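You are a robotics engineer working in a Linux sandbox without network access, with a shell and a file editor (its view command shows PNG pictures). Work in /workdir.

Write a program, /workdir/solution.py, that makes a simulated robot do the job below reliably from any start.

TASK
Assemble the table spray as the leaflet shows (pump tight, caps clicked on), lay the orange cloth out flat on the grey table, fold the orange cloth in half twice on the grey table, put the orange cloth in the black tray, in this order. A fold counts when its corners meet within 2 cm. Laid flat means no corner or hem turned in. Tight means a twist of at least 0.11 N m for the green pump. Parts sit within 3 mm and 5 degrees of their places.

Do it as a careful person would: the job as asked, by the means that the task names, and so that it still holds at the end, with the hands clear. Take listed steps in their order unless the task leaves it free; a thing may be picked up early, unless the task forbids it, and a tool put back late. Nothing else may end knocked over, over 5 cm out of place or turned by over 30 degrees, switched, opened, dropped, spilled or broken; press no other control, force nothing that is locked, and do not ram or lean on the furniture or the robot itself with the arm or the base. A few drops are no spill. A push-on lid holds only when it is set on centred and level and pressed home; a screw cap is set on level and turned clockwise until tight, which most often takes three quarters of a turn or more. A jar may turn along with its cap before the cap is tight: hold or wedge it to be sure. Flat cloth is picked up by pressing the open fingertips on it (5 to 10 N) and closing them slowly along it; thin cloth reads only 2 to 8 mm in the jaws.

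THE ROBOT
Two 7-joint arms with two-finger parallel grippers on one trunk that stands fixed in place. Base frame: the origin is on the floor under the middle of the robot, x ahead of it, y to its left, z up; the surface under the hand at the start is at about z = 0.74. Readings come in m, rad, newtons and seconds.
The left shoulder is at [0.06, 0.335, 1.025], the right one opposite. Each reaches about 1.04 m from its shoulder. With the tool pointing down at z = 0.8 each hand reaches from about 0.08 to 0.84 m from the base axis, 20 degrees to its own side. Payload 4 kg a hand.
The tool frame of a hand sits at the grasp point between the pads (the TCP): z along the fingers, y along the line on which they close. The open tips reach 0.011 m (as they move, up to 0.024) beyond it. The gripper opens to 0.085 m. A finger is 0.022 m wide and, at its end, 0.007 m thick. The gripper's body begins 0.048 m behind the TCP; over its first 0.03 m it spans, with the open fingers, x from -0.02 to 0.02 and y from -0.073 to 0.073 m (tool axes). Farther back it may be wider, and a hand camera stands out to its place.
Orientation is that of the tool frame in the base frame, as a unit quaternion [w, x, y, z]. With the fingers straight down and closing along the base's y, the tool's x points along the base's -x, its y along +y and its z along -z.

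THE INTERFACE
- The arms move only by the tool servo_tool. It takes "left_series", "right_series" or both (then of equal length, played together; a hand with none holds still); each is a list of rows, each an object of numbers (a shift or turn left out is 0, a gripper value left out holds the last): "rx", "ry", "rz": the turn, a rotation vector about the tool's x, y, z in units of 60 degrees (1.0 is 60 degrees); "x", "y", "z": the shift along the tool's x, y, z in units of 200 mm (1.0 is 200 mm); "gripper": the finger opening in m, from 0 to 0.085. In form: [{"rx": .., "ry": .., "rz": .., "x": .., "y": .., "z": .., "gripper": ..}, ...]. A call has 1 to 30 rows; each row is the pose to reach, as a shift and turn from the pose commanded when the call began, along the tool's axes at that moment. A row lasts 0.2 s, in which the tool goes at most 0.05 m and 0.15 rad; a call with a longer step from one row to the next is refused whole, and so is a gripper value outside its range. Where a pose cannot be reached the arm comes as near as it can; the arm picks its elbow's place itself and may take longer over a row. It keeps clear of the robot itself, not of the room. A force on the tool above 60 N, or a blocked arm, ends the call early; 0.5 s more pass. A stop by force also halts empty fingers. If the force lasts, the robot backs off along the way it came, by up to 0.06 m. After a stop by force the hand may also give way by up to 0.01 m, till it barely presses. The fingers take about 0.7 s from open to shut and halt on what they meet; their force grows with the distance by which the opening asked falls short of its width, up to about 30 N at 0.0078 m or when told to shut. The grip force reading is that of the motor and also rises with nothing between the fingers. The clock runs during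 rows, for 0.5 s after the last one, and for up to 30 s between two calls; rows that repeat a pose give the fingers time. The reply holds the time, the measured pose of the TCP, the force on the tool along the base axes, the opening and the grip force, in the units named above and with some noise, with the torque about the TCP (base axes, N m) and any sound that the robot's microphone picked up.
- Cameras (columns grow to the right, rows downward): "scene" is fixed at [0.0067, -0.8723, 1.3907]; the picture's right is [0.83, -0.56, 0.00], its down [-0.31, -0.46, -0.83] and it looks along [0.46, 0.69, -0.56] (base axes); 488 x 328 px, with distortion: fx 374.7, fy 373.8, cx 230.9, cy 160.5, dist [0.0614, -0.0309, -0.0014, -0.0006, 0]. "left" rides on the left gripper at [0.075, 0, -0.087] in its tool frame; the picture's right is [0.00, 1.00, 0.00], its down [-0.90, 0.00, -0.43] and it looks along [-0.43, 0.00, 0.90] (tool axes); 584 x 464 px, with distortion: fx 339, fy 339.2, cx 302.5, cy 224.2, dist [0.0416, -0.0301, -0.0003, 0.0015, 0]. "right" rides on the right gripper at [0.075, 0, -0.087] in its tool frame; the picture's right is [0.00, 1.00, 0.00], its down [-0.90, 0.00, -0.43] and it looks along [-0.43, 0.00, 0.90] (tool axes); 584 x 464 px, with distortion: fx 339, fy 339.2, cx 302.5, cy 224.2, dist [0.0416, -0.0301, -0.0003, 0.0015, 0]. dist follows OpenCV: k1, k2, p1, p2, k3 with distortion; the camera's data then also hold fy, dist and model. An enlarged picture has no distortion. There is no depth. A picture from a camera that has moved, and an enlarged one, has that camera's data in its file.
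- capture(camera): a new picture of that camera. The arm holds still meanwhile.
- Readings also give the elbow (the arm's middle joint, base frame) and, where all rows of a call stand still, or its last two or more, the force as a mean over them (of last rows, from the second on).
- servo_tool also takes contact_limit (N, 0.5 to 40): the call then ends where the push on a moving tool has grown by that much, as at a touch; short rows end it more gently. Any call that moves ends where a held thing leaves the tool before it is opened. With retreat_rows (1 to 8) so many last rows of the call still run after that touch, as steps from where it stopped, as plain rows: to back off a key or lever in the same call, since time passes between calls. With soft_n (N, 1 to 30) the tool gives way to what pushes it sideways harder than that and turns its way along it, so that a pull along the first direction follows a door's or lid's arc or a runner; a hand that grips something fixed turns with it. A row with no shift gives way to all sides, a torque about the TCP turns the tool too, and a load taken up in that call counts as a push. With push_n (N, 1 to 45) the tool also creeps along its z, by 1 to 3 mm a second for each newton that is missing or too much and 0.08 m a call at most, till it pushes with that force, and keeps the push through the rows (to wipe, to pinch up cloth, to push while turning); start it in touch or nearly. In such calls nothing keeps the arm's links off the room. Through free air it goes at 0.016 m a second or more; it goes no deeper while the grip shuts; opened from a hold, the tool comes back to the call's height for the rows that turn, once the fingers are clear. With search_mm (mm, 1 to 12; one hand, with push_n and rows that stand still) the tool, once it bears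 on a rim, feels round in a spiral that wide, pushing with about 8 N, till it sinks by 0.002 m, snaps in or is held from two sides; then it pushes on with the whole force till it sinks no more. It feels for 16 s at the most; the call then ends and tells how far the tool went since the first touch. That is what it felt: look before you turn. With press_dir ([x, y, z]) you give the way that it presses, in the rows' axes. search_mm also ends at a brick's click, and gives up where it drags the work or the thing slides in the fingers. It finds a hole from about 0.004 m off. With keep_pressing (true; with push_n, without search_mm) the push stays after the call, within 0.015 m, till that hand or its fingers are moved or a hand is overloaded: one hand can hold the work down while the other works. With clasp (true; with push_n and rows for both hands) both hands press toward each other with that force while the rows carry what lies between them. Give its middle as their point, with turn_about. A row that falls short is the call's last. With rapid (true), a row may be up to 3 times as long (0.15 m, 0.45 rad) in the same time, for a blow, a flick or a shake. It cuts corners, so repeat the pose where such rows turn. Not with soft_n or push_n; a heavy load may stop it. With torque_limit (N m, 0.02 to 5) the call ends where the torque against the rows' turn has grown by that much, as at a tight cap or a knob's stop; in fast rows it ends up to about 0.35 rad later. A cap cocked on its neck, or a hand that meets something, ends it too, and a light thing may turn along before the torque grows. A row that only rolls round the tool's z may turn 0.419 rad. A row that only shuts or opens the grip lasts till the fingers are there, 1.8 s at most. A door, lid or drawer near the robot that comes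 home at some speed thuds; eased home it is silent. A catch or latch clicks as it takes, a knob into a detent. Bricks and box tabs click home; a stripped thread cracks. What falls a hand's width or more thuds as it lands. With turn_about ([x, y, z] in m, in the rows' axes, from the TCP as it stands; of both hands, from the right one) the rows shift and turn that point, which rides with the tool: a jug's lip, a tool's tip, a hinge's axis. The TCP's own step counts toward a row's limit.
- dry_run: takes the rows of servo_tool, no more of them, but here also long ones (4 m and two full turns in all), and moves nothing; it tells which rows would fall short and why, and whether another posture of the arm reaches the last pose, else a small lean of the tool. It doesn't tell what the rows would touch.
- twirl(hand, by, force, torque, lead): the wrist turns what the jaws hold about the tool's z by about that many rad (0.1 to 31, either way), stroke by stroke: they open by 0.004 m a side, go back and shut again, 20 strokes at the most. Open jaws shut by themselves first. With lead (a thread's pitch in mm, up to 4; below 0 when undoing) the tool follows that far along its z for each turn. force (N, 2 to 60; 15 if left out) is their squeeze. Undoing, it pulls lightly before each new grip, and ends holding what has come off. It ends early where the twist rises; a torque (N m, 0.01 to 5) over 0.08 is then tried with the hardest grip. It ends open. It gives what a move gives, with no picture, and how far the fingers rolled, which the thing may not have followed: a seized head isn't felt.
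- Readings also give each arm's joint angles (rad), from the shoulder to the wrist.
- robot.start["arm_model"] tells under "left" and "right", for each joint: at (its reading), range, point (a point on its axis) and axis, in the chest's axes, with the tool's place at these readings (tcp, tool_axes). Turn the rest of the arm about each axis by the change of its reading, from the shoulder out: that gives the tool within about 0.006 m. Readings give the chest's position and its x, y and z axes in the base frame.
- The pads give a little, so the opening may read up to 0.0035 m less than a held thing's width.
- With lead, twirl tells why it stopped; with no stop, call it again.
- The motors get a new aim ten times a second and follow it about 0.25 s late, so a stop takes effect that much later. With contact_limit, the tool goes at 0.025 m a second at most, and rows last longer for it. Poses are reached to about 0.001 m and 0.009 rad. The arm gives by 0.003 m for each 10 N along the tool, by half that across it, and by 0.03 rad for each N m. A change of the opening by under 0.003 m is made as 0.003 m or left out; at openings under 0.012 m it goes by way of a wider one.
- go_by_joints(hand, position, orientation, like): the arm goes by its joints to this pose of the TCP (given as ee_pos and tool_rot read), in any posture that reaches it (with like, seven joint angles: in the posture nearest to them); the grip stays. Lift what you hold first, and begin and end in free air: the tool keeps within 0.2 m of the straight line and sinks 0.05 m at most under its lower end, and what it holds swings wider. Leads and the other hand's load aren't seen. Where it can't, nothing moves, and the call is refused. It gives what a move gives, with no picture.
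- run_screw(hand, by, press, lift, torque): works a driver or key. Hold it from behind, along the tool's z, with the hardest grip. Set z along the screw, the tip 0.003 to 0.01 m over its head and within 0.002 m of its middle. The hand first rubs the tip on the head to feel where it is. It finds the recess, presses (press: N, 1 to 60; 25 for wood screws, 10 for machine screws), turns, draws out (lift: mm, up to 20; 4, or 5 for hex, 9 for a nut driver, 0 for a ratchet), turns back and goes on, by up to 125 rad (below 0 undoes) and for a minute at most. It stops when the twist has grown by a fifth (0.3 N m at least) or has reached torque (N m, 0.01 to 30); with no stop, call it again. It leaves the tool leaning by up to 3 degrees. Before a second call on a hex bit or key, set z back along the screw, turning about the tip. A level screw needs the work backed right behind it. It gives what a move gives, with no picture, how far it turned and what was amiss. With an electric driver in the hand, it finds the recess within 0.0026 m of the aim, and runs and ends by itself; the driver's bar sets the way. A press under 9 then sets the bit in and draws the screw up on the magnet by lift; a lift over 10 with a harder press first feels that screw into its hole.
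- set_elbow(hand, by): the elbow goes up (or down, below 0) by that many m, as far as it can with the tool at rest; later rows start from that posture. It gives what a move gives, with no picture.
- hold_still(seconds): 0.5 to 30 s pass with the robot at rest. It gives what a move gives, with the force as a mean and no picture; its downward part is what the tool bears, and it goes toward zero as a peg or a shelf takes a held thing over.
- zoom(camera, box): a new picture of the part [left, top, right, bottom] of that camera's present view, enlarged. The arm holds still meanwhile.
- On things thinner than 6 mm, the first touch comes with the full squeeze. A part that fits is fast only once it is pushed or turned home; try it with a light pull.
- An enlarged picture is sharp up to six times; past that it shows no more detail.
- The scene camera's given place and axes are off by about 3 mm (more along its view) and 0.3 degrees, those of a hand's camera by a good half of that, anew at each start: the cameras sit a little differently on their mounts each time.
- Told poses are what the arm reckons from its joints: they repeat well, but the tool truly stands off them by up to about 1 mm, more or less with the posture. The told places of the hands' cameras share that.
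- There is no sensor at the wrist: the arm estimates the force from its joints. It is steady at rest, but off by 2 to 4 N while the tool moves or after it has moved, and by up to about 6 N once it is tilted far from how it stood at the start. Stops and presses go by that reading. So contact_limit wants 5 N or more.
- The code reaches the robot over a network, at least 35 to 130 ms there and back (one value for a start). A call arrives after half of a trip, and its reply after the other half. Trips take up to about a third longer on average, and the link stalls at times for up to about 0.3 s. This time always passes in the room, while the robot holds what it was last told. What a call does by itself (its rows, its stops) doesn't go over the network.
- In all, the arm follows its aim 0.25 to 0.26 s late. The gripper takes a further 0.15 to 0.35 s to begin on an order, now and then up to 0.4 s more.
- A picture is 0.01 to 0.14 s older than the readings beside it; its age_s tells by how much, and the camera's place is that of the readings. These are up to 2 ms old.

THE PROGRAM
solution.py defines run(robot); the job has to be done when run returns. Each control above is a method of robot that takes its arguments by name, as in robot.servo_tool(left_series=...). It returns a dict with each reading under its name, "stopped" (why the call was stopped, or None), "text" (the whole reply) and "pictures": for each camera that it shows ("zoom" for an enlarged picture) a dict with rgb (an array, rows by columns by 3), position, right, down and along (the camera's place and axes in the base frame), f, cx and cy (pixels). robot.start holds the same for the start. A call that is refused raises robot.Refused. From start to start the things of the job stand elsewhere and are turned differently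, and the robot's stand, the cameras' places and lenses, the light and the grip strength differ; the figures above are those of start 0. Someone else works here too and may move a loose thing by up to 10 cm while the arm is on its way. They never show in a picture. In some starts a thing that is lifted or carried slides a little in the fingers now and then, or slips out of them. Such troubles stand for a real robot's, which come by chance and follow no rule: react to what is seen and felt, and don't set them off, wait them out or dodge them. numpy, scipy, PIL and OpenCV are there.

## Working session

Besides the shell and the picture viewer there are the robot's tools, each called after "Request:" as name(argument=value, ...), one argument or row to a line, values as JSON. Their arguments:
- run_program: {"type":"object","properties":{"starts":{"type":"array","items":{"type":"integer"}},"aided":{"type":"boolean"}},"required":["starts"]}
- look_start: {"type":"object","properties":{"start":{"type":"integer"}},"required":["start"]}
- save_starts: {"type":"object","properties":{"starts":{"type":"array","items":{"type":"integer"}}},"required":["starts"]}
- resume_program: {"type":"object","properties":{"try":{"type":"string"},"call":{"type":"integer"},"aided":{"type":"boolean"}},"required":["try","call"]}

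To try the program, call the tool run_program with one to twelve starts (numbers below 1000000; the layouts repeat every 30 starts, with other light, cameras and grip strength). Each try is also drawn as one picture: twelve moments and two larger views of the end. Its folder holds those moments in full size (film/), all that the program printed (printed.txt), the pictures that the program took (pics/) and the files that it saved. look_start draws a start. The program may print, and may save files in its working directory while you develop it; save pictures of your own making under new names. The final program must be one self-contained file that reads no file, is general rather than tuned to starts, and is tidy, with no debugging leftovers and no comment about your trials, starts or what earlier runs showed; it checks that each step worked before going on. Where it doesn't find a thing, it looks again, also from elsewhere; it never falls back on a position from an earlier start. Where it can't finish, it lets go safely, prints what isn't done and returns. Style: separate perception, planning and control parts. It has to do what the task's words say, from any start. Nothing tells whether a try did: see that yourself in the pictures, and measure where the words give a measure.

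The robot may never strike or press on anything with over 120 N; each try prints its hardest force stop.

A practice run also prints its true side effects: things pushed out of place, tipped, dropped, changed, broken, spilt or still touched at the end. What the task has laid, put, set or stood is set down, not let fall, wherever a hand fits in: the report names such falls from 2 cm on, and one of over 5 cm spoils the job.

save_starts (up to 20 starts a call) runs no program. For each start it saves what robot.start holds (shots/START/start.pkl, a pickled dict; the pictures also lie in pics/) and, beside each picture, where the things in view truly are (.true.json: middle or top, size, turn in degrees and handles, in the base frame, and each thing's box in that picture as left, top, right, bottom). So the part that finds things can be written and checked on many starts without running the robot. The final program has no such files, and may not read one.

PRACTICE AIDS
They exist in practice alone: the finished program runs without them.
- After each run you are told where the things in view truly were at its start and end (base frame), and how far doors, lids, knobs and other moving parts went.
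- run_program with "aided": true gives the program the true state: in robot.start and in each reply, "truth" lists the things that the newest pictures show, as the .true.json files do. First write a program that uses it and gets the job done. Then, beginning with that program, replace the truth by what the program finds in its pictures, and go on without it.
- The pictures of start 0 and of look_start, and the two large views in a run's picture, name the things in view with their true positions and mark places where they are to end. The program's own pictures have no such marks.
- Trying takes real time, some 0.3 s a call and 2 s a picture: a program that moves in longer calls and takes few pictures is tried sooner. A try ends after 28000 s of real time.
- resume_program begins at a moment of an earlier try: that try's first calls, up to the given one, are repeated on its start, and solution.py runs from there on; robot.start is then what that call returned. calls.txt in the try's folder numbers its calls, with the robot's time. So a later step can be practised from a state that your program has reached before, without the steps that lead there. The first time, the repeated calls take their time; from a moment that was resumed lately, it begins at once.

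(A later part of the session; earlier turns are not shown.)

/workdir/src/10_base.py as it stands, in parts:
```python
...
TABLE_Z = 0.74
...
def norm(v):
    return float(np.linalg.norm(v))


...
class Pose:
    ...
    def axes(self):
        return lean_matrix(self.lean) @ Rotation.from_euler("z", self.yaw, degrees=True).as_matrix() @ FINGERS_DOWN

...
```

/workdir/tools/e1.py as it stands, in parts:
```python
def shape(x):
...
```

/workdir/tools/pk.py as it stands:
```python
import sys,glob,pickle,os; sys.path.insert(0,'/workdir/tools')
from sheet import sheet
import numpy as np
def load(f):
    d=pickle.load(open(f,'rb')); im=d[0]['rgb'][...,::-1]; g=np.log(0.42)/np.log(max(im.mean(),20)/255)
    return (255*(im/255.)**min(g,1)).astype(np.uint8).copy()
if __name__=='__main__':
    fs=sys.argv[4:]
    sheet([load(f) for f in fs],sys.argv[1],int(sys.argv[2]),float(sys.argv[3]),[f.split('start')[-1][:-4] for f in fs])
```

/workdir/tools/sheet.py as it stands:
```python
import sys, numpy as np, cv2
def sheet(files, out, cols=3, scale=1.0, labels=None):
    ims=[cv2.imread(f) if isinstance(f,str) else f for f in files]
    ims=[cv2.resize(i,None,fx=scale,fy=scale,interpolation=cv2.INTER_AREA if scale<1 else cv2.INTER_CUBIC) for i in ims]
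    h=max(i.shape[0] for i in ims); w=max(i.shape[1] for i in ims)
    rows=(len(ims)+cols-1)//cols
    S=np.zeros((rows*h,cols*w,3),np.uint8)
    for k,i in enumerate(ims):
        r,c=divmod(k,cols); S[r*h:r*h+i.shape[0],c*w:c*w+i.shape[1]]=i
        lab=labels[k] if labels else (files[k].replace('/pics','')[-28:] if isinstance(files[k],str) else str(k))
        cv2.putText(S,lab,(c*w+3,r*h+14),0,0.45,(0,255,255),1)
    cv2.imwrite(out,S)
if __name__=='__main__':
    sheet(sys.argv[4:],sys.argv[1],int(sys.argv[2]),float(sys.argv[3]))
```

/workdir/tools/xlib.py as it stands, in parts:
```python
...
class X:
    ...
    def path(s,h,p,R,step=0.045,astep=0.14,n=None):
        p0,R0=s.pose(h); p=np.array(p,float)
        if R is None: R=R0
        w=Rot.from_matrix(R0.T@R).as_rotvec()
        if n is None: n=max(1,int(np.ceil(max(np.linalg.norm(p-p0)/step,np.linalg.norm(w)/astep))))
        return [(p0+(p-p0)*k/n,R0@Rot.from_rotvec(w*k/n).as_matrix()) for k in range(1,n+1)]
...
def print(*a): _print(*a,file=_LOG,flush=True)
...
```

Request:
run_program(
  starts=[1,6,7,10,11,12,13,15,17,20],
  aided=true,
)

```text
start 1: the program ran to its end; ended at 171 s after 82 calls; force stops 0; side effects: none; picture: runs/014_start1/film.png
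truly, at the start (base frame, m): white mister bottle middle [0.492, 0.312, 0.803], turned 27.0 degrees; yellow neck ring middle [0.496, 0.222, 0.744], turned -32.0 degrees; green pump middle [0.676, 0.231, 0.809], turned -87.0 degrees; spray button middle [0.618, 0.135, 0.748], turned 144.0 degrees; blue cover middle [0.412, 0.104, 0.756], turned 83.0 degrees; orange cloth middle [0.561, -0.037, 0.756], its own corners [[0.639, 0.032, 0.751], [0.617, -0.061, 0.741], [0.66, -0.093, 0.758], [0.408, -0.033, 0.754]], 33% lying open; grey table top [0.63, -0.01, 0.74], turned -90.0 degrees; cloth tray top [0.555, -0.313, 0.744], turned -68.0 degrees; pump stand middle [0.676, 0.231, 0.786], turned -87.0 degrees; black tray middle [0.555, -0.313, 0.755], turned -68.0 degrees; leaflet middle [0.854, 0.16, 0.873], turned -88.0 degrees
truly, at the end (base frame, m): white mister bottle middle [0.492, 0.312, 0.803], turned 27.0 degrees; yellow neck ring middle [0.496, 0.222, 0.744], turned -32.0 degrees; green pump middle [0.676, 0.231, 0.809], turned -87.0 degrees; spray button middle [0.631, 0.13, 0.748], turned 78.0 degrees; orange cloth middle [0.478, 0.019, 0.746], its own corners [[0.563, 0.143, 0.744], [0.601, -0.146, 0.742], [0.317, -0.107, 0.743], [0.363, 0.187, 0.741]], 88% lying open; grey table top [0.63, -0.01, 0.74], turned -90.0 degrees; cloth tray top [0.555, -0.313, 0.744], turned -68.0 degrees; pump stand middle [0.676, 0.231, 0.786], turned -87.0 degrees

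start 6: the program ran to its end; ended at 184 s after 84 calls; force stops 0; side effects: none; picture: runs/014_start6/film.png
truly, at the start (base frame, m): white mister bottle middle [0.586, 0.31, 0.803], turned -48.0 degrees; yellow neck ring middle [0.293, 0.21, 0.744], turned 6.0 degrees; green pump middle [0.377, 0.262, 0.809], turned -62.0 degrees; spray button middle [0.503, 0.218, 0.748], turned -129.0 degrees; blue cover middle [0.362, 0.364, 0.756], turned 56.0 degrees; orange cloth middle [0.41, 0.094, 0.759], its own corners [[0.485, 0.142, 0.746], [0.447, 0.043, 0.741], [0.499, 0.047, 0.741], [0.333, 0.065, 0.785]], 24% lying open; grey table top [0.53, 0.04, 0.74], turned -90.0 degrees; cloth tray top [0.376, -0.266, 0.744], turned -106.0 degrees; pump stand middle [0.377, 0.262, 0.786], turned -62.0 degrees; black tray middle [0.376, -0.266, 0.755], turned -106.0 degrees
truly, at the end (base frame, m): white mister bottle middle [0.586, 0.31, 0.803], turned -48.0 degrees; yellow neck ring middle [0.343, 0.194, 0.744], turned 10.0 degrees; green pump middle [0.377, 0.262, 0.809], turned -62.0 degrees; spray button middle [0.507, 0.253, 0.748], turned -96.0 degrees; blue cover middle [0.362, 0.364, 0.756], turned 56.0 degrees; orange cloth middle [0.51, 0.005, 0.748], its own corners [[0.566, -0.101, 0.752], [0.501, -0.111, 0.741], [0.399, 0.005, 0.747], [0.53, 0.19, 0.743]], 41% lying open; grey table top [0.53, 0.04, 0.74], turned -90.0 degrees; cloth tray top [0.376, -0.266, 0.744], turned -106.0 degrees; black tray middle [0.376, -0.266, 0.755], turned -106.0 degrees; pump stand middle [0.377, 0.262, 0.786], turned -62.0 degrees; leaflet middle [0.747, 0.135, 0.873], turned -94.0 degrees

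start 7: the program ran to its end; ended at 203 s after 102 calls; force stops 2, the hardest at 73 N; side effects: none; picture: runs/014_start7/film.png
truly, at the start (base frame, m): white mister bottle middle [0.444, 0.197, 0.803], turned 16.0 degrees; yellow neck ring middle [0.486, 0.47, 0.744], turned 68.0 degrees; green pump middle [0.585, 0.415, 0.809], turned -91.0 degrees; spray button middle [0.543, 0.313, 0.748], turned 119.0 degrees; blue cover middle [0.345, 0.45, 0.756], turned -150.0 degrees; orange cloth middle [0.458, 0.057, 0.755], its own corners [[0.57, 0.086, 0.75], [0.507, -0.013, 0.741], [0.461, 0.006, 0.784], [0.329, 0.145, 0.752]], 38% lying open; grey table top [0.58, 0.09, 0.74], turned -90.0 degrees; cloth tray top [0.413, -0.227, 0.744], turned -103.0 degrees; pump stand middle [0.585, 0.415, 0.786], turned -91.0 degrees; black tray middle [0.413, -0.227, 0.755], turned -103.0 degrees
truly, at the end (base frame, m): white mister bottle middle [0.605, 0.135, 0.761], turned 34.0 degrees; green pump middle [0.585, 0.415, 0.809], turned -91.0 degrees; spray button middle [0.543, 0.313, 0.748], turned 119.0 degrees; blue cover middle [0.345, 0.45, 0.756], turned -150.0 degrees; orange cloth middle [0.385, 0.074, 0.743], its own corners [[0.314, 0.223, 0.743], [0.317, -0.075, 0.75], [0.321, -0.077, 0.741], [0.318, 0.222, 0.741]], 51% lying open; grey table top [0.58, 0.09, 0.74], turned -90.0 degrees; cloth tray top [0.413, -0.227, 0.744], turned -103.0 degrees; black tray middle [0.413, -0.227, 0.755], turned -103.0 degrees; leaflet middle [0.731, 0.135, 0.873], turned -75.0 degrees

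start 10: the program ran to its end; ended at 168 s after 82 calls; force stops 0; side effects: none; picture: runs/014_start10/film.png
truly, at the start (base frame, m): white mister bottle middle [0.308, 0.217, 0.803], turned 14.0 degrees; yellow neck ring middle [0.463, 0.138, 0.744], turned -99.0 degrees; green pump middle [0.494, 0.286, 0.809], turned -88.0 degrees; spray button middle [0.478, 0.05, 0.748], turned 63.0 degrees; blue cover middle [0.569, 0.031, 0.756], turned 135.0 degrees; orange cloth middle [0.452, -0.092, 0.76], its own corners [[0.551, -0.053, 0.746], [0.497, -0.144, 0.741], [0.511, -0.142, 0.741], [0.324, -0.016, 0.753]], 27% lying open; grey table top [0.58, -0.06, 0.74], turned -90.0 degrees; cloth tray top [0.548, -0.379, 0.744], turned -125.0 degrees; pump stand middle [0.494, 0.286, 0.786], turned -88.0 degrees; black tray middle [0.548, -0.379, 0.755], turned -125.0 degrees
truly, at the end (base frame, m): white mister bottle middle [0.308, 0.217, 0.803], turned 14.0 degrees; yellow neck ring middle [0.463, 0.138, 0.744], turned -99.0 degrees; blue cover middle [0.571, 0.031, 0.756], turned 134.0 degrees; orange cloth middle [0.49, -0.073, 0.746], its own corners [[0.493, 0.076, 0.745], [0.487, -0.21, 0.744], [0.491, -0.232, 0.742], [0.337, 0.018, 0.741]], 53% lying open; grey table top [0.58, -0.06, 0.74], turned -90.0 degrees; cloth tray top [0.548, -0.379, 0.744], turned -125.0 degrees; pump stand middle [0.494, 0.286, 0.786], turned -88.0 degrees

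start 11: the program ran to its end; ended at 182 s after 83 calls; force stops 0; side effects: none; picture: runs/014_start11/film.png
truly, at the start (base frame, m): white mister bottle middle [0.303, 0.207, 0.803], turned -87.0 degrees; yellow neck ring middle [0.419, 0.309, 0.744], turned -49.0 degrees; green pump middle [0.552, 0.384, 0.809], turned -113.0 degrees; spray button middle [0.348, 0.444, 0.748], turned -79.0 degrees; blue cover middle [0.568, 0.217, 0.756], turned -85.0 degrees; orange cloth middle [0.485, 0.09, 0.758], its own corners [[0.57, 0.137, 0.753], [0.539, 0.05, 0.741], [0.567, 0.036, 0.747], [0.334, 0.104, 0.757]], 31% lying open; grey table top [0.58, 0.09, 0.74], turned -90.0 degrees; cloth tray top [0.388, -0.236, 0.744], turned -78.0 degrees; pump stand middle [0.552, 0.384, 0.786], turned -113.0 degrees; black tray middle [0.388, -0.236, 0.755], turned -78.0 degrees
truly, at the end (base frame, m): white mister bottle middle [0.303, 0.207, 0.803], turned -87.0 degrees; yellow neck ring middle [0.419, 0.309, 0.744], turned -49.0 degrees; green pump middle [0.552, 0.384, 0.809], turned -113.0 degrees; spray button middle [0.348, 0.444, 0.748], turned -79.0 degrees; blue cover middle [0.596, 0.218, 0.756], turned -79.0 degrees; orange cloth middle [0.423, 0.069, 0.742], its own corners [[0.571, 0.212, 0.745], [0.57, -0.074, 0.741], [0.277, -0.081, 0.744], [0.297, 0.178, 0.788]], 97% lying open; grey table top [0.58, 0.09, 0.74], turned -90.0 degrees; cloth tray top [0.388, -0.236, 0.744], turned -78.0 degrees; black tray middle [0.388, -0.236, 0.755], turned -78.0 degrees; leaflet middle [0.768, 0.09, 0.873], turned -103.0 degrees

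start 12: the program ran to its end; ended at 296 s after 110 calls; force stops 0; side effects: none; picture: runs/014_start12/film.png
truly, at the start (base frame, m): white mister bottle middle [0.477, 0.346, 0.803], turned 151.0 degrees; yellow neck ring middle [0.474, 0.426, 0.744], turned -2.0 degrees; green pump middle [0.713, 0.402, 0.809], turned -74.0 degrees; spray button middle [0.553, 0.462, 0.748], turned -132.0 degrees; blue cover middle [0.556, 0.256, 0.756], turned -129.0 degrees; orange cloth middle [0.525, 0.131, 0.755], its own corners [[0.615, 0.16, 0.756], [0.598, 0.072, 0.743], [0.581, 0.101, 0.753], [0.37, 0.145, 0.764]], 36% lying open; grey table top [0.68, 0.09, 0.74], turned -90.0 degrees; cloth tray top [0.542, -0.263, 0.744], turned -85.0 degrees; pump stand middle [0.713, 0.402, 0.786], turned -74.0 degrees
truly, at the end (base frame, m): white mister bottle middle [0.477, 0.346, 0.803], turned 151.0 degrees; yellow neck ring middle [0.474, 0.426, 0.744], turned -2.0 degrees; green pump middle [0.713, 0.402, 0.809], turned -74.0 degrees; spray button middle [0.553, 0.462, 0.748], turned -132.0 degrees; blue cover middle [0.556, 0.256, 0.756], turned -129.0 degrees; orange cloth middle [0.475, 0.013, 0.748], its own corners [[0.441, -0.034, 0.746], [0.425, -0.089, 0.749], [0.428, -0.075, 0.741], [0.421, -0.042, 0.746]], 28% lying open; grey table top [0.68, 0.09, 0.74], turned -90.0 degrees; cloth tray top [0.542, -0.263, 0.744], turned -85.0 degrees; black tray middle [0.542, -0.263, 0.755], turned -85.0 degrees; leaflet middle [0.82, 0.033, 0.873], turned -93.0 degrees

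start 13: the program ran to its end; ended at 217 s after 98 calls; force stops 0; side effects: none; picture: runs/014_start13/film.png
truly, at the start (base frame, m): white mister bottle middle [0.424, 0.259, 0.803], turned -6.0 degrees; yellow neck ring middle [0.473, 0.333, 0.744], turned 42.0 degrees; green pump middle [0.35, 0.341, 0.809], turned -121.0 degrees; spray button middle [0.631, 0.387, 0.748], turned 74.0 degrees; blue cover middle [0.535, 0.168, 0.756], turned -140.0 degrees; orange cloth middle [0.406, 0.005, 0.755], its own corners [[0.512, 0.032, 0.752], [0.445, -0.045, 0.741], [0.461, -0.091, 0.747], [0.26, 0.072, 0.745]], 39% lying open; grey table top [0.53, 0.04, 0.74], turned -90.0 degrees; cloth tray top [0.334, -0.278, 0.744], turned -98.0 degrees; pump stand middle [0.35, 0.341, 0.786], turned -121.0 degrees; leaflet middle [0.708, 0.115, 0.873], turned -86.0 degrees; black tray middle [0.334, -0.278, 0.755], turned -98.0 degrees
truly, at the end (base frame, m): white mister bottle middle [0.424, 0.259, 0.803], turned -6.0 degrees; yellow neck ring middle [0.473, 0.333, 0.744], turned 42.0 degrees; green pump middle [0.35, 0.341, 0.809], turned -121.0 degrees; spray button middle [0.631, 0.387, 0.748], turned 74.0 degrees; blue cover middle [0.568, 0.186, 0.756], turned -102.0 degrees; orange cloth middle [0.395, 0.103, 0.75], its own corners [[0.319, 0.12, 0.741], [0.33, 0.035, 0.744], [0.328, 0.027, 0.745], [0.318, 0.108, 0.75]], 24% lying open; grey table top [0.53, 0.04, 0.74], turned -90.0 degrees; cloth tray top [0.334, -0.278, 0.744], turned -98.0 degrees; pump stand middle [0.35, 0.341, 0.786], turned -121.0 degrees; black tray middle [0.334, -0.278, 0.755], turned -98.0 degrees; leaflet middle [0.708, 0.115, 0.873], turned -86.0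 degrees

start 15: the program ran to its end; ended at 185 s after 82 calls; force stops 0; side effects: none; picture: runs/014_start15/film.png
truly, at the start (base frame, m): white mister bottle middle [0.591, 0.24, 0.803], turned 8.0 degrees; yellow neck ring middle [0.54, 0.304, 0.744], turned 42.0 degrees; green pump middle [0.401, 0.363, 0.809], turned -106.0 degrees; spray button middle [0.337, 0.205, 0.748], turned 50.0 degrees; blue cover middle [0.463, 0.174, 0.756], turned -170.0 degrees; orange cloth middle [0.512, -0.001, 0.754], its own corners [[0.602, 0.032, 0.748], [0.567, -0.059, 0.742], [0.57, -0.128, 0.742], [0.356, 0.052, 0.746]], 43% lying open; grey table top [0.58, 0.04, 0.74], turned -90.0 degrees; cloth tray top [0.534, -0.299, 0.744], turned -58.0 degrees; pump stand middle [0.401, 0.363, 0.786], turned -106.0 degrees; black tray middle [0.534, -0.299, 0.755], turned -58.0 degrees; leaflet middle [0.801, 0.202, 0.873], turned -92.0 degrees
truly, at the end (base frame, m): white mister bottle middle [0.591, 0.24, 0.803], turned 8.0 degrees; yellow neck ring middle [0.54, 0.304, 0.744], turned 42.0 degrees; green pump middle [0.401, 0.363, 0.809], turned -106.0 degrees; spray button middle [0.337, 0.205, 0.748], turned 50.0 degrees; blue cover middle [0.474, 0.193, 0.756], turned -144.0 degrees; orange cloth middle [0.383, 0.114, 0.751], its own corners [[0.325, 0.148, 0.741], [0.32, 0.08, 0.741], [0.316, 0.033, 0.741], [0.314, 0.142, 0.741]], 22% lying open; grey table top [0.58, 0.04, 0.74], turned -90.0 degrees; cloth tray top [0.534, -0.299, 0.744], turned -58.0 degrees; pump stand middle [0.401, 0.363, 0.786], turned -106.0 degrees; black tray middle [0.534, -0.299, 0.755], turned -58.0 degrees

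start 17: the program ran to its end; ended at 273 s after 116 calls; force stops 0; side effects: none; picture: runs/014_start17/film.png
truly, at the start (base frame, m): white mister bottle middle [0.414, 0.291, 0.803], turned 20.0 degrees; yellow neck ring middle [0.526, 0.138, 0.744], turned 42.0 degrees; green pump middle [0.638, 0.218, 0.809], turned -85.0 degrees; spray button middle [0.502, 0.187, 0.748], turned -162.0 degrees; blue cover middle [0.426, 0.147, 0.756], turned -146.0 degrees; orange cloth middle [0.529, -0.031, 0.758], its own corners [[0.632, 0.001, 0.746], [0.596, -0.098, 0.741], [0.555, -0.081, 0.774], [0.389, 0.038, 0.748]], 35% lying open; grey table top [0.68, -0.01, 0.74], turned -90.0 degrees; cloth tray top [0.625, -0.297, 0.744], turned -75.0 degrees; pump stand middle [0.638, 0.218, 0.786], turned -85.0 degrees
truly, at the end (base frame, m): white mister bottle middle [0.414, 0.291, 0.803], turned 20.0 degrees; yellow neck ring middle [0.568, 0.139, 0.744], turned 39.0 degrees; green pump middle [0.638, 0.218, 0.809], turned -85.0 degrees; spray button middle [0.502, 0.187, 0.748], turned -162.0 degrees; blue cover middle [0.464, 0.18, 0.756], turned -52.0 degrees; orange cloth middle [0.466, 0.025, 0.749], its own corners [[0.407, -0.057, 0.746], [0.406, -0.052, 0.743], [0.396, -0.006, 0.742], [0.416, -0.061, 0.747]], 25% lying open; grey table top [0.68, -0.01, 0.74], turned -90.0 degrees; cloth tray top [0.625, -0.297, 0.744], turned -75.0 degrees; pump stand middle [0.638, 0.218, 0.786], turned -85.0 degrees; black tray middle [0.625, -0.297, 0.755], turned -75.0 degrees; leaflet middle [0.86, 0.138, 0.873], turned -81.0 degrees

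start 20: the program ran to its end; ended at 235 s after 92 calls; force stops 0; side effects: none; picture: runs/014_start20/film.png
truly, at the start (base frame, m): white mister bottle middle [0.533, 0.333, 0.803], turned 91.0 degrees; yellow neck ring middle [0.457, 0.137, 0.744], turned 54.0 degrees; green pump middle [0.651, 0.195, 0.809], turned -109.0 degrees; blue cover middle [0.575, 0.154, 0.756], turned 48.0 degrees; orange cloth middle [0.554, -0.005, 0.755], its own corners [[0.645, 0.039, 0.743], [0.599, -0.068, 0.741], [0.616, -0.115, 0.749], [0.428, 0.076, 0.744]], 34% lying open; grey table top [0.63, -0.01, 0.74], turned -90.0 degrees; cloth tray top [0.422, -0.316, 0.744], turned -91.0 degrees; pump stand middle [0.651, 0.195, 0.786], turned -109.0 degrees; black tray middle [0.422, -0.316, 0.755], turned -91.0 degrees
truly, at the end (base frame, m): white mister bottle middle [0.533, 0.333, 0.803], turned 91.0 degrees; yellow neck ring middle [0.468, 0.153, 0.744], turned 57.0 degrees; green pump middle [0.651, 0.195, 0.809], turned -109.0 degrees; spray button middle [0.62, 0.022, 0.748], turned 169.0 degrees; blue cover middle [0.575, 0.154, 0.756], turned 48.0 degrees; orange cloth middle [0.409, -0.015, 0.751], its own corners [[0.353, -0.092, 0.742], [0.345, -0.094, 0.755], [0.323, 0.005, 0.742], [0.361, -0.086, 0.741]], 25% lying open; grey table top [0.63, -0.01, 0.74], turned -90.0 degrees; cloth tray top [0.422, -0.316, 0.744], turned -91.0 degrees; black tray middle [0.422, -0.316, 0.755], turned -91.0 degrees; pump stand middle [0.651, 0.195, 0.786], turned -109.0 degrees; leaflet middle [0.836, -0.057, 0.873], turned -96.0 degrees
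```

```bash
cd /workdir && for r in 1 6 7 10 11 12 13 15 17 20; do echo "== $r"; grep -E "ERR|sides|CHANGE|reach" runs/014_start$r/log.txt | sed 's/  SPREAD//; s/\.0,/,/g; s/\.0\]/]/g; s/, /,/g' | cut -c1-90 | tr '\n' ' '; echo; done; python3 tools/pk.py v/a.png 8 0.4 $(for r in 1 6 10 11; do ls runs/014_start$r/*{heap,lay?}.pkl; done; for r in 12 13 15 17 20; do ls runs/014_start$r/*{fold1,fold2,carry0}.pkl; done)
```

```text
== 1
sides [0.2943 0.2927 0.283  0.2555] sides [0.2982 0.2961 0.2972 0.2731] sides [0.2951 0.2912 0.2978 0.2445] sides [0.2915 0.2867 0.2976 0.2048] 
== 6
sides [0.0962 0.101  0.1392 0.2859] sides [0.0523 0.1419 0.2686 0.293 ] sides [0.0563 0.1524 0.2508 0.2912] sides [0.0658 0.1545 0.2267 0.2932] 
== 7
sides [0.1137 0.0708 0.1833 0.1419] sides [0.1643 0.2236 0.2952 0.1209] sides [0.2975 0.2905 0.2928 0.2873] ERR1 [[4,-2],[4,-1]]   [81] 174.5 servo  R [0.3798,-0.0209,0.9454] y180 l[-0.  2.] F[2.1,-15.1,1.8] o0.0448 g0    [82] 175.2 servo  R [0.3795,-0.0199,0.9453] y180 l[-0.  2.] F[1.5,-14.7,2.8] o0.0451 g0    [85] 182.9 servo  R [0.3825,-0.0121,0.9269] y180 l[-1.  2.] F[5.9,-11.9,8] o0.0 g23  {'r   [86] 183.6 servo  R [0.3825,-0.0121,0.9269] y180 l[-1.  2.] F[6,-11.9,8.2] o0.0 g23  {'r   [87] 184.4 servo  R [0.3825,-0.0121,0.9269] y180 l[-1.  2.] F[5.8,-11.9,8.2] o0.0 g23  {   [89] 186.4 servo  R [0.3824,-0.0126,0.9274] y180 l[-2.  2.] F[7.9,-11.4,4.5] o0.03 g0  {   [90] 187.2 servo  L [0.3539,0.0755,1.0185] y179 l[12. -1.] F[-9.1,12,4.1] o0.0845 g0 R [ ERR2 [[4,-2],[1,297],[-3,298]]   [92] 189.8 servo  L [0.3539,0.0746,1.0207] y179 l[13. -2.] F[-8.9,12.3,8.9] o0.0853 g0 R   [93] 191.1 servo  R [0.3833,-0.0129,0.9237] y206 l[-2.  0.] F[10,1.5,7.2] o0.0451 g1  {'   [95] 196.1 servo {'push_n': 7} R [0.3821,-0.0136,0.9207] y206 l[-2.  0.] F[9.2,-0.2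,5.2]   [96] 196.8 servo  R [0.3821,-0.0137,0.9206] y206 l[-2.  0.] F[9.4,-0.2,5] o0.0 g25  {'ri   [97] 197.6 servo  R [0.3821,-0.0137,0.9206] y206 l[-2.  0.] F[9.3,-0.3,5.1] o0.0 g24  {'   [98] 198.3 servo  R [0.3821,-0.0137,0.9206] y206 l[-2.  0.] F[9.2,-0.2,5.1] o0.0 g25  {' CHANGE 3 [[0,0],[0,0],[0,0],[0,0]] max 0.3001 
== 10
sides [0.1248 0.0112 0.2236 0.2071] sides [0.2295 0.0484 0.2816 0.2042] sides [0.249  0.046  0.2789 0.0748] sides [0.2861 0.0224 0.2936 0.1664] 
== 11
sides [0.1542 0.0228 0.2884 0.242 ] sides [0.2918 0.0448 0.294  0.282 ] sides [0.2962 0.2963 0.2496 0.2666]   [67] 146.6 servo  L [0.5445,0.1956,0.9302] y268 l[ 1. 15.] F[2.2,0.3,2.2] o0.036 g0 R [0 sides [0.286  0.2931 0.2598 0.2761] 
== 12
sides [0.1201 0.0886 0.2081 0.2276] sides [0.2921 0.2963 0.2905 0.253 ]   [50] 111.4 servo  L [0.3703,-0.0741,0.9371] y179 l[0. 0.] F[0.1,-0.1,-0.9] o0.0364 g0 R  sides [0.2936 0.2874 0.2972 0.2957] ERR1 [[7,-8],[-24,-9]] ERR2 [[11,-12],[8,-10],[16,6]] CHANGE 0 [[6,12],[-4,-6],[-6,-7],[3,1]] max 0.0206 CHANGE 2 [[4,22],[1,-17],[-2,-18],[-2,13]] max 0.0573 
== 13
sides [0.295  0.2861 0.2633 0.2644] sides [0.2974 0.2933 0.2931 0.2866] sides [0.2941 0.29   0.2941 0.291 ] ERR1 [[0,7],[3,11]]   [77] 163.2 servo  R [0.384,-0.0698,0.9453] y182 l[-0.  2.] F[3.2,-13.3,-0.6] o0.0452 g0    [78] 164.0 servo  R [0.3838,-0.0696,0.9455] y182 l[-0.  2.] F[2.2,-13.2,-0.5] o0.0452 g0   [81] 170.5 servo  R [0.3853,-0.0664,0.931] y182 l[-1.  2.] F[6.2,-6.6,3.1] o0.0 g17  {'r   [82] 171.3 servo  R [0.3853,-0.0664,0.931] y182 l[-1.  2.] F[6.4,-6.5,3.1] o0.0 g18  {'r   [83] 172.0 servo  R [0.3853,-0.0664,0.931] y182 l[-1.  2.] F[6.2,-6.7,3.1] o0.0 g17  {'r   [84] 174.9 servo  R [0.387,-0.0664,0.9314] y182 l[-3.  3.] F[1,-0.3,-2.1] o0.03 g0  {'ri ERR2 [[0,7],[-12,305],[-15,294]] CHANGE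 0 [[0,-106],[-1,107],[-3,106],[2,-107]] max 0.0934 
== 15
sides [0.297  0.292  0.2801 0.2835] sides [0.2962 0.2912 0.2952 0.2922] ERR1 [[5,1],[8,3]]   [61] 133.0 servo  R [0.3855,-0.068,0.9484] y179 l[-1.  2.] F[4.1,-14.2,1.5] o0.0448 g0     [62] 133.7 servo  R [0.3854,-0.0674,0.9482] y179 l[-1.  3.] F[3.9,-13.6,1.5] o0.0448 g0    [65] 138.5 servo  R [0.3861,-0.0658,0.9413] y179 l[-1.  2.] F[5,-10.4,4.2] o0.0 g31  {'r   [66] 139.3 servo  R [0.3861,-0.0658,0.9413] y179 l[-1.  2.] F[5.1,-10.5,4.3] o0.0 g31  {   [67] 140.0 servo  R [0.3861,-0.0658,0.9413] y179 l[-1.  2.] F[5.1,-10.5,4.4] o0.0 g31  { ERR2 [[5,1],[9,300],[1,297]] CHANGE 1 [[1,-103],[0,128],[1,82],[-2,-106]] max 0.1154 
== 17
sides [0.119  0.0177 0.2365 0.2602] sides [0.2922 0.271  0.1763 0.2631] sides [0.2962 0.2861 0.296  0.2911] sides [0.295 0.29  0.297 0.292] ERR1 [[6,-7],[-3,-5]] ERR2 [[-10,0],[-11,4],[-23,30]] CHANGE 2 [[0,-5],[0,-3],[2,16],[-1,-9]] max 0.0585 
== 20
sides [0.2668 0.2568 0.2834 0.286 ] sides [0.2919 0.2916 0.2936 0.2967] ERR1 [[4,-5],[1,-2]] ERR2 [[1,-3],[-5,-2],[-10,17]] CHANGE 4 [[-4,2],[-8,-5],[1,-2],[11,5]] max 0.02 CHANGE 0 [[7,-21],[4,-19],[-17,60],[6,-19]] max 0.1015 
```

View /workdir/v/a.png

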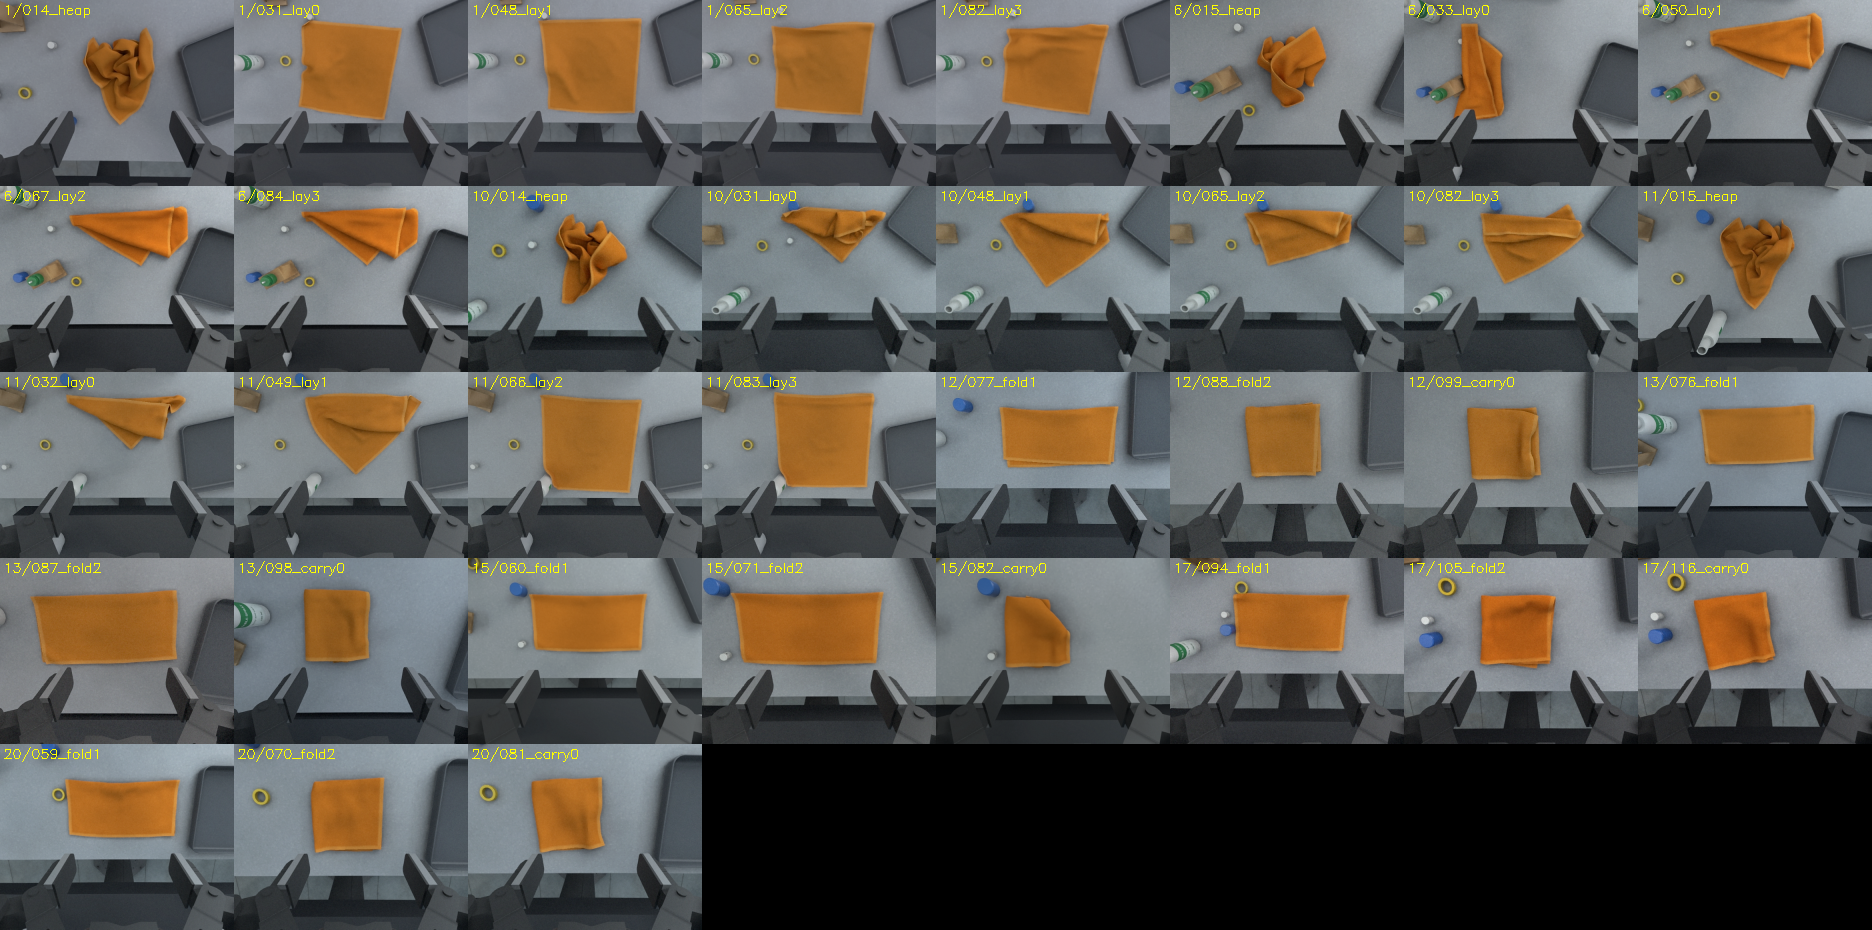

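```bash
cd /workdir && python3 tools/pk.py v/a.png 4 0.72 runs/014_start{6,17}/*{far0left,far1left,far0right,far1right,top0left,top0right,top1left,top1right}.pkl
```

```text
(no output)
```

View /workdir/v/a.png

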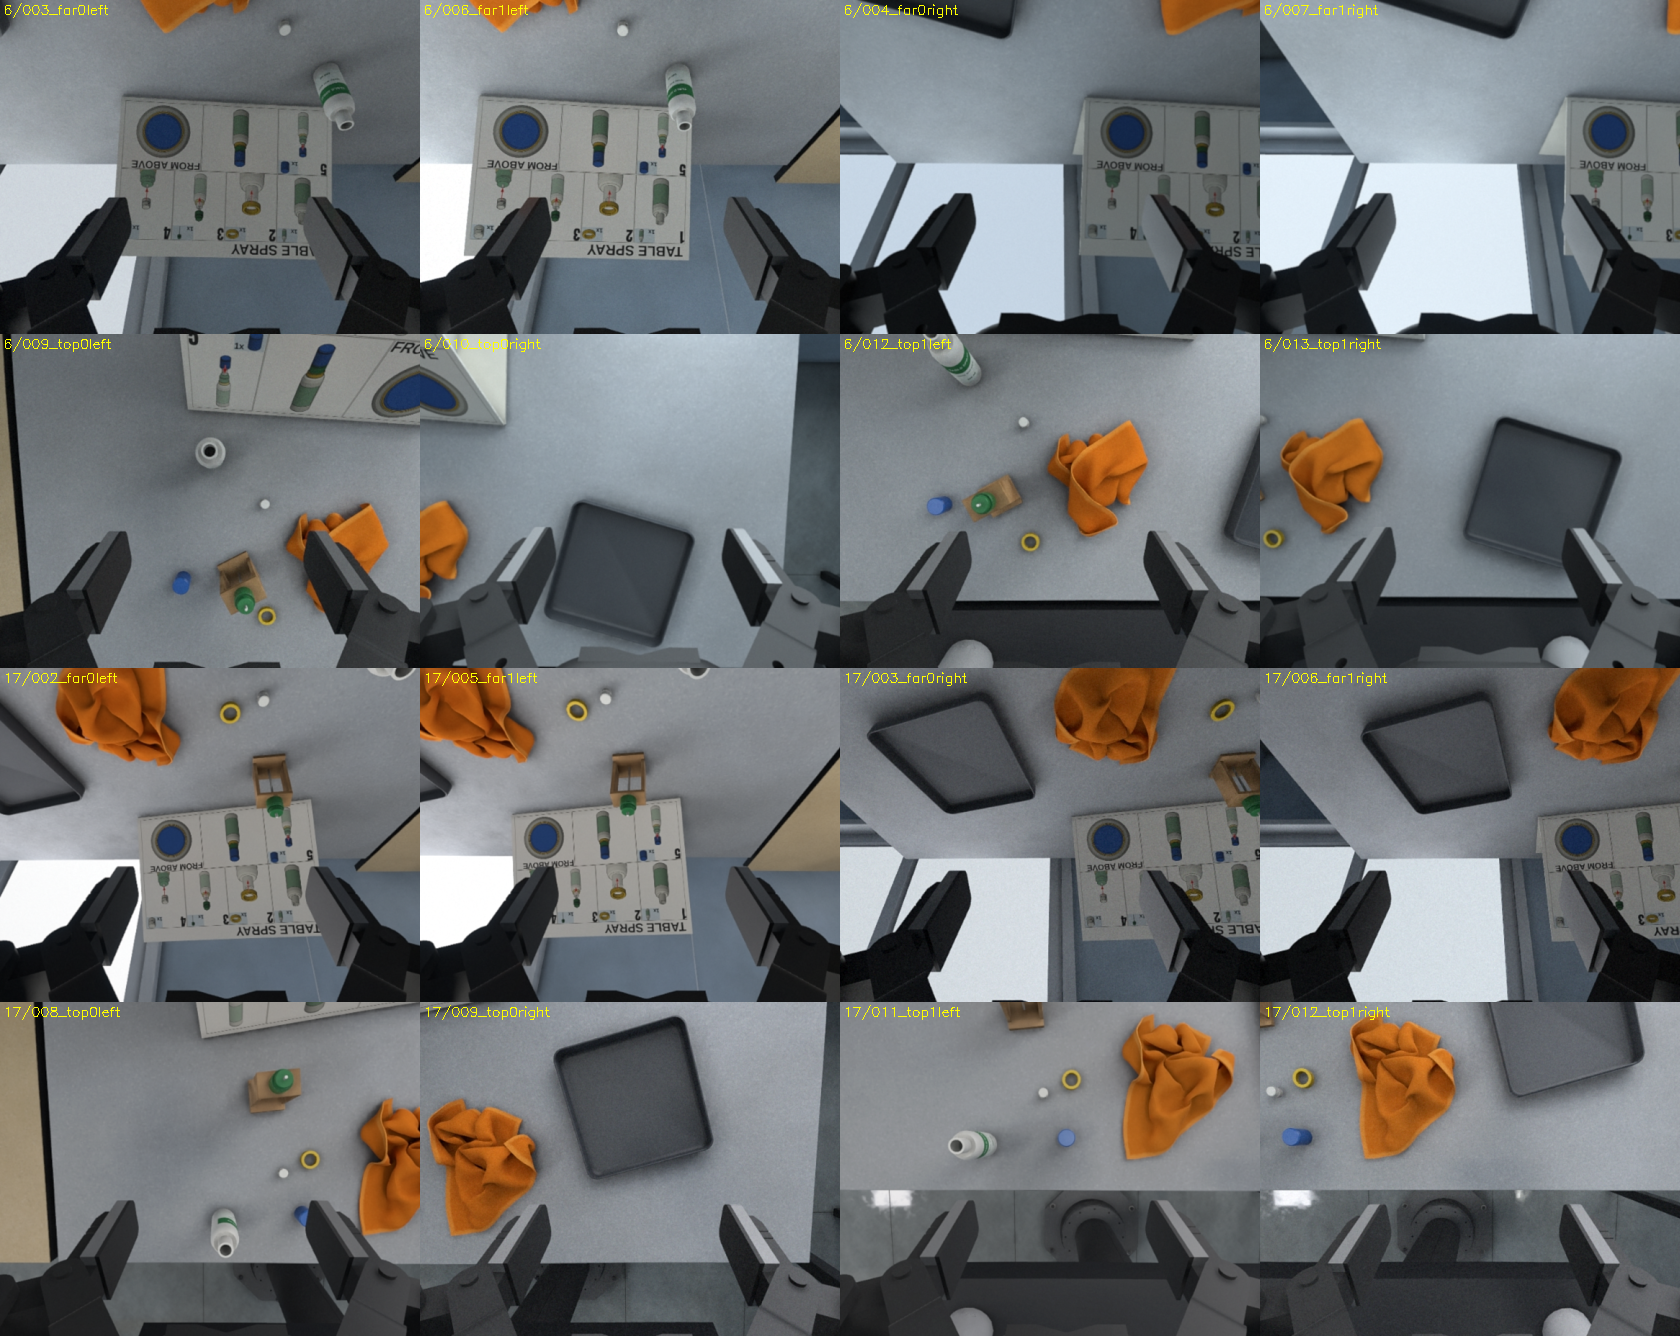

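```bash
cd /workdir && cat > src/20_view.py <<'E'

# ======================================================================================
# Perception: pictures
# ======================================================================================


class View:
    """One picture with its camera; colours are balanced so that the table is a neutral grey of about 1."""

    def __init__(self, picture, grey=None):
        self.origin = np.array(picture["position"], float)
        self.axes = np.array([picture["right"], picture["down"], picture["along"]], float)
        self.matrix = np.array([[picture["f"], 0, picture["cx"]], [0, picture.get("fy", picture["f"]), picture["cy"]],
                                [0, 0, 1.0]])
        self.lens = np.array(picture.get("dist") or np.zeros(5), float)
        rgb = np.asarray(picture["rgb"], np.float32)
        self.clear = self._beside_fingers(*rgb.shape[:2])
        self.grey = self._table_grey(rgb) if grey is None else grey
        self.rgb = rgb / self.grey

    def _beside_fingers(self, rows, columns):
        """The pixels that open fingers leave free."""
        x = (np.arange(columns) - self.matrix[0, 2]) / self.matrix[0, 0]
        y = (np.arange(rows) - self.matrix[1, 2])[:, None] / self.matrix[1, 1]
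        return (y < 0.12) | ((np.abs(x) < 0.31) & (y < 0.6))

    def _table_grey(self, rgb):
        pixels = cv2.blur(rgb, (5, 5))[::4, ::4][self.clear[::4, ::4]]
        pixels = pixels[np.ptp(pixels, axis=1) < 0.3 * pixels.max(axis=1)]
        level = pixels.mean(axis=1)
        return np.median(pixels[level >= np.median(level)], axis=0).astype(np.float32)

    def project(self, points):
        local = (np.atleast_2d(points) - self.origin) @ self.axes.T
        x, y = (np.clip(local[:, k] / np.maximum(local[:, 2], 1e-3), -1.6, 1.6) for k in (0, 1))
        k1, k2, p1, p2, k3 = self.lens
        square = np.minimum(x * x + y * y, 1.5)
        swell = 1 + square * (k1 + square * (k2 + square * k3))
        bent = np.c_[x * swell + 2 * p1 * x * y + p2 * (square + 2 * x * x),
                     y * swell + p1 * (square + 2 * y * y) + 2 * p2 * x * y]
        return bent * np.diag(self.matrix)[:2] + self.matrix[:2, 2]

    def rays(self, pixels):
        flat = cv2.undistortPoints(np.array(pixels, float).reshape(-1, 1, 2), self.matrix, self.lens).reshape(-1, 2)
        rays = np.c_[flat, np.ones(len(flat))] @ self.axes
        return rays / np.linalg.norm(rays, axis=1, keepdims=True)

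    def on_level(self, pixels, height):
        """Where the pixels' rays meet the level so high above the table."""
        rays = self.rays(pixels)
        return self.origin[:2] + rays[:, :2] * (TABLE_Z + height - self.origin[2]) / np.minimum(rays[:, 2:], -1e-3)

    def sample(self, image, points):
        """The image's values at points (any shape by 3); NaN where they are out of sight."""
        pixels = self.project(points.reshape(-1, 3))[:, ::-1].T
        seen = ndimage.map_coordinates(self.clear.astype(np.uint8), pixels, order=0) > 0
        values = ndimage.map_coordinates(image.astype(np.float32), pixels, order=1, mode="nearest")
        return np.where(seen, values, np.nan).reshape(points.shape[:-1])

    def box_round(self, points, margin=6):
        pixels = self.project(points)
        low, high = pixels.min(axis=0) - margin, pixels.max(axis=0) + margin
        size = np.array(self.rgb.shape[1::-1]) - 1
        return [int(value) for value in (*np.clip(low, 0, size - 20), *np.clip(high, 20, size))]

    def colours(self, blur=1.0):
        """Masks of the colours that the job's things have."""
        red, green, blue = np.moveaxis(cv2.GaussianBlur(self.rgb, (0, 0), blur), 2, 0) + 0.01
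        masks = {"orange": (blue < 0.42 * red) & (green < 0.70 * red) & (red > 0.15),
                 "yellow": (blue < 0.5 * green) & (green > 0.76 * red) & (green < 1.1 * red) & (red > 0.3),
                 "green": (red < 0.68 * green) & (blue < 0.85 * green) & (green > 0.15),
                 "blue": (red < 0.62 * blue) & (green < 0.8 * blue) & (blue > 0.25)}
        return {name: mask & self.clear for name, mask in masks.items()}


def on_table(xy, height=0.0):
    """Points (any shape by 2) lifted to a level."""
    xy = np.asarray(xy, float)
    return np.concatenate([xy, np.full((*xy.shape[:-1], 1), TABLE_Z + height)], axis=-1)
E
cat > tools/lib.py <<'E'
import glob,pickle,sys,os
for _f in sorted(glob.glob('/workdir/src/*.py')):
    exec(compile(open(_f).read(),_f,'exec'))
sys.path.insert(0,'/workdir/tools')
from sheet import sheet
np.set_printoptions(precision=4,suppress=True,linewidth=200)
def load(f,grey=None):
    pic,T=pickle.load(open(f,'rb'))[:2]; return View(pic,grey),T
def show(v): return np.clip(v.rgb[...,::-1]*150,0,255).astype(np.uint8).copy()
def ortho(v,img,c,half,res=0.001,h=0.004):
    g=np.arange(-half,half,res); P=np.stack(np.meshgrid(c[0]-g,c[1]-g,indexing='ij'),-1); P=on_table(P,h)
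    if img.ndim==3: return np.nan_to_num(np.stack([v.sample(img[...,k],P) for k in range(3)],-1))
    return np.nan_to_num(v.sample(img,P))
def tag(f): return f.split('runs/')[-1].replace('_start','s')[:-4]
E
cat > tools/t1.py <<'E'
exec(open('/workdir/tools/lib.py').read())
S={}
for f in sorted(glob.glob('runs/014*/*top[01]left.pkl')):
    v,T=load(f); im=cv2.GaussianBlur(v.rgb,(0,0),0.8)
    def add(n,P):
        c=np.array([v.sample(im[...,k],np.array(P,float)) for k in range(3)]).T
        c=c[np.isfinite(c).all(1)]
        if len(c): S.setdefault(n,[]).append(np.median(c,0))
    ring=lambda c,r,z:[[c[0]+r*np.cos(a),c[1]+r*np.sin(a),z] for a in np.arange(0,6.28,0.5)]
    for n,r,z in(('yellow neck ring',0.0135,0.749),('blue cover',0.005,0.773),('green pump',0.008,0.85),('spray button',0.003,0.757),('orange cloth',0.03,0.77),('white mister bottle',0.016,0.848),('pump stand',0.021,0.83)):
        if n in T: add(n,ring(T[n]['centre'],r,z))
    if 'spray button' in T: add('by button',ring(T['spray button']['centre'],0.022,0.74))
for n,a in S.items():
    a=np.array(a); q=lambda x:np.round(np.percentile(x,[0,50,100]),2)
    print(n,len(a),'G',q(a[:,1]),'R/G',q(a[:,0]/a[:,1]),'B/G',q(a[:,2]/a[:,1]))
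ims=[];names=[]
for f in sorted(glob.glob('runs/014*/*heap.pkl'))+sorted(glob.glob('runs/014_start{}/*lay[01].pkl'.format('[16]')))+sorted(glob.glob('runs/014_start1[07]/*lay[01].pkl')):
    v,T=load(f); im=cv2.GaussianBlur(v.rgb,(0,0),0.7); m=v.colours()['orange']; r=im[...,1]/np.maximum(im[...,0],0.01); r=r/np.median(r[m])
    o=ortho(v,np.where(m,r,0.),T['orange cloth']['centre'],0.17,0.0012); ims.append(cv2.applyColorMap(np.clip((o-0.8)*600,0,255).astype(np.uint8),cv2.COLORMAP_TURBO)); names.append(tag(f))
sheet(ims,'v/a.png',6,1.0,names)
E
python3 tools/t1.py
```

```text
Traceback (most recent call last):
  File "/workdir/tools/t1.py", line 4, in <module>
    v,T=load(f); im=cv2.GaussianBlur(v.rgb,(0,0),0.8)
        ~~~~^^^
  File "<string>", line 8, in load
  File "/workdir/src/20_view.py", line 15, in __init__
    self.lens = np.array(picture.get("dist") or np.zeros(5), float)
                         ^^^^^^^^^^^^^^^^^^^^^^^^^^^^^^^^^^
ValueError: The truth value of an array with more than one element is ambiguous. Use a.any() or a.all()
```

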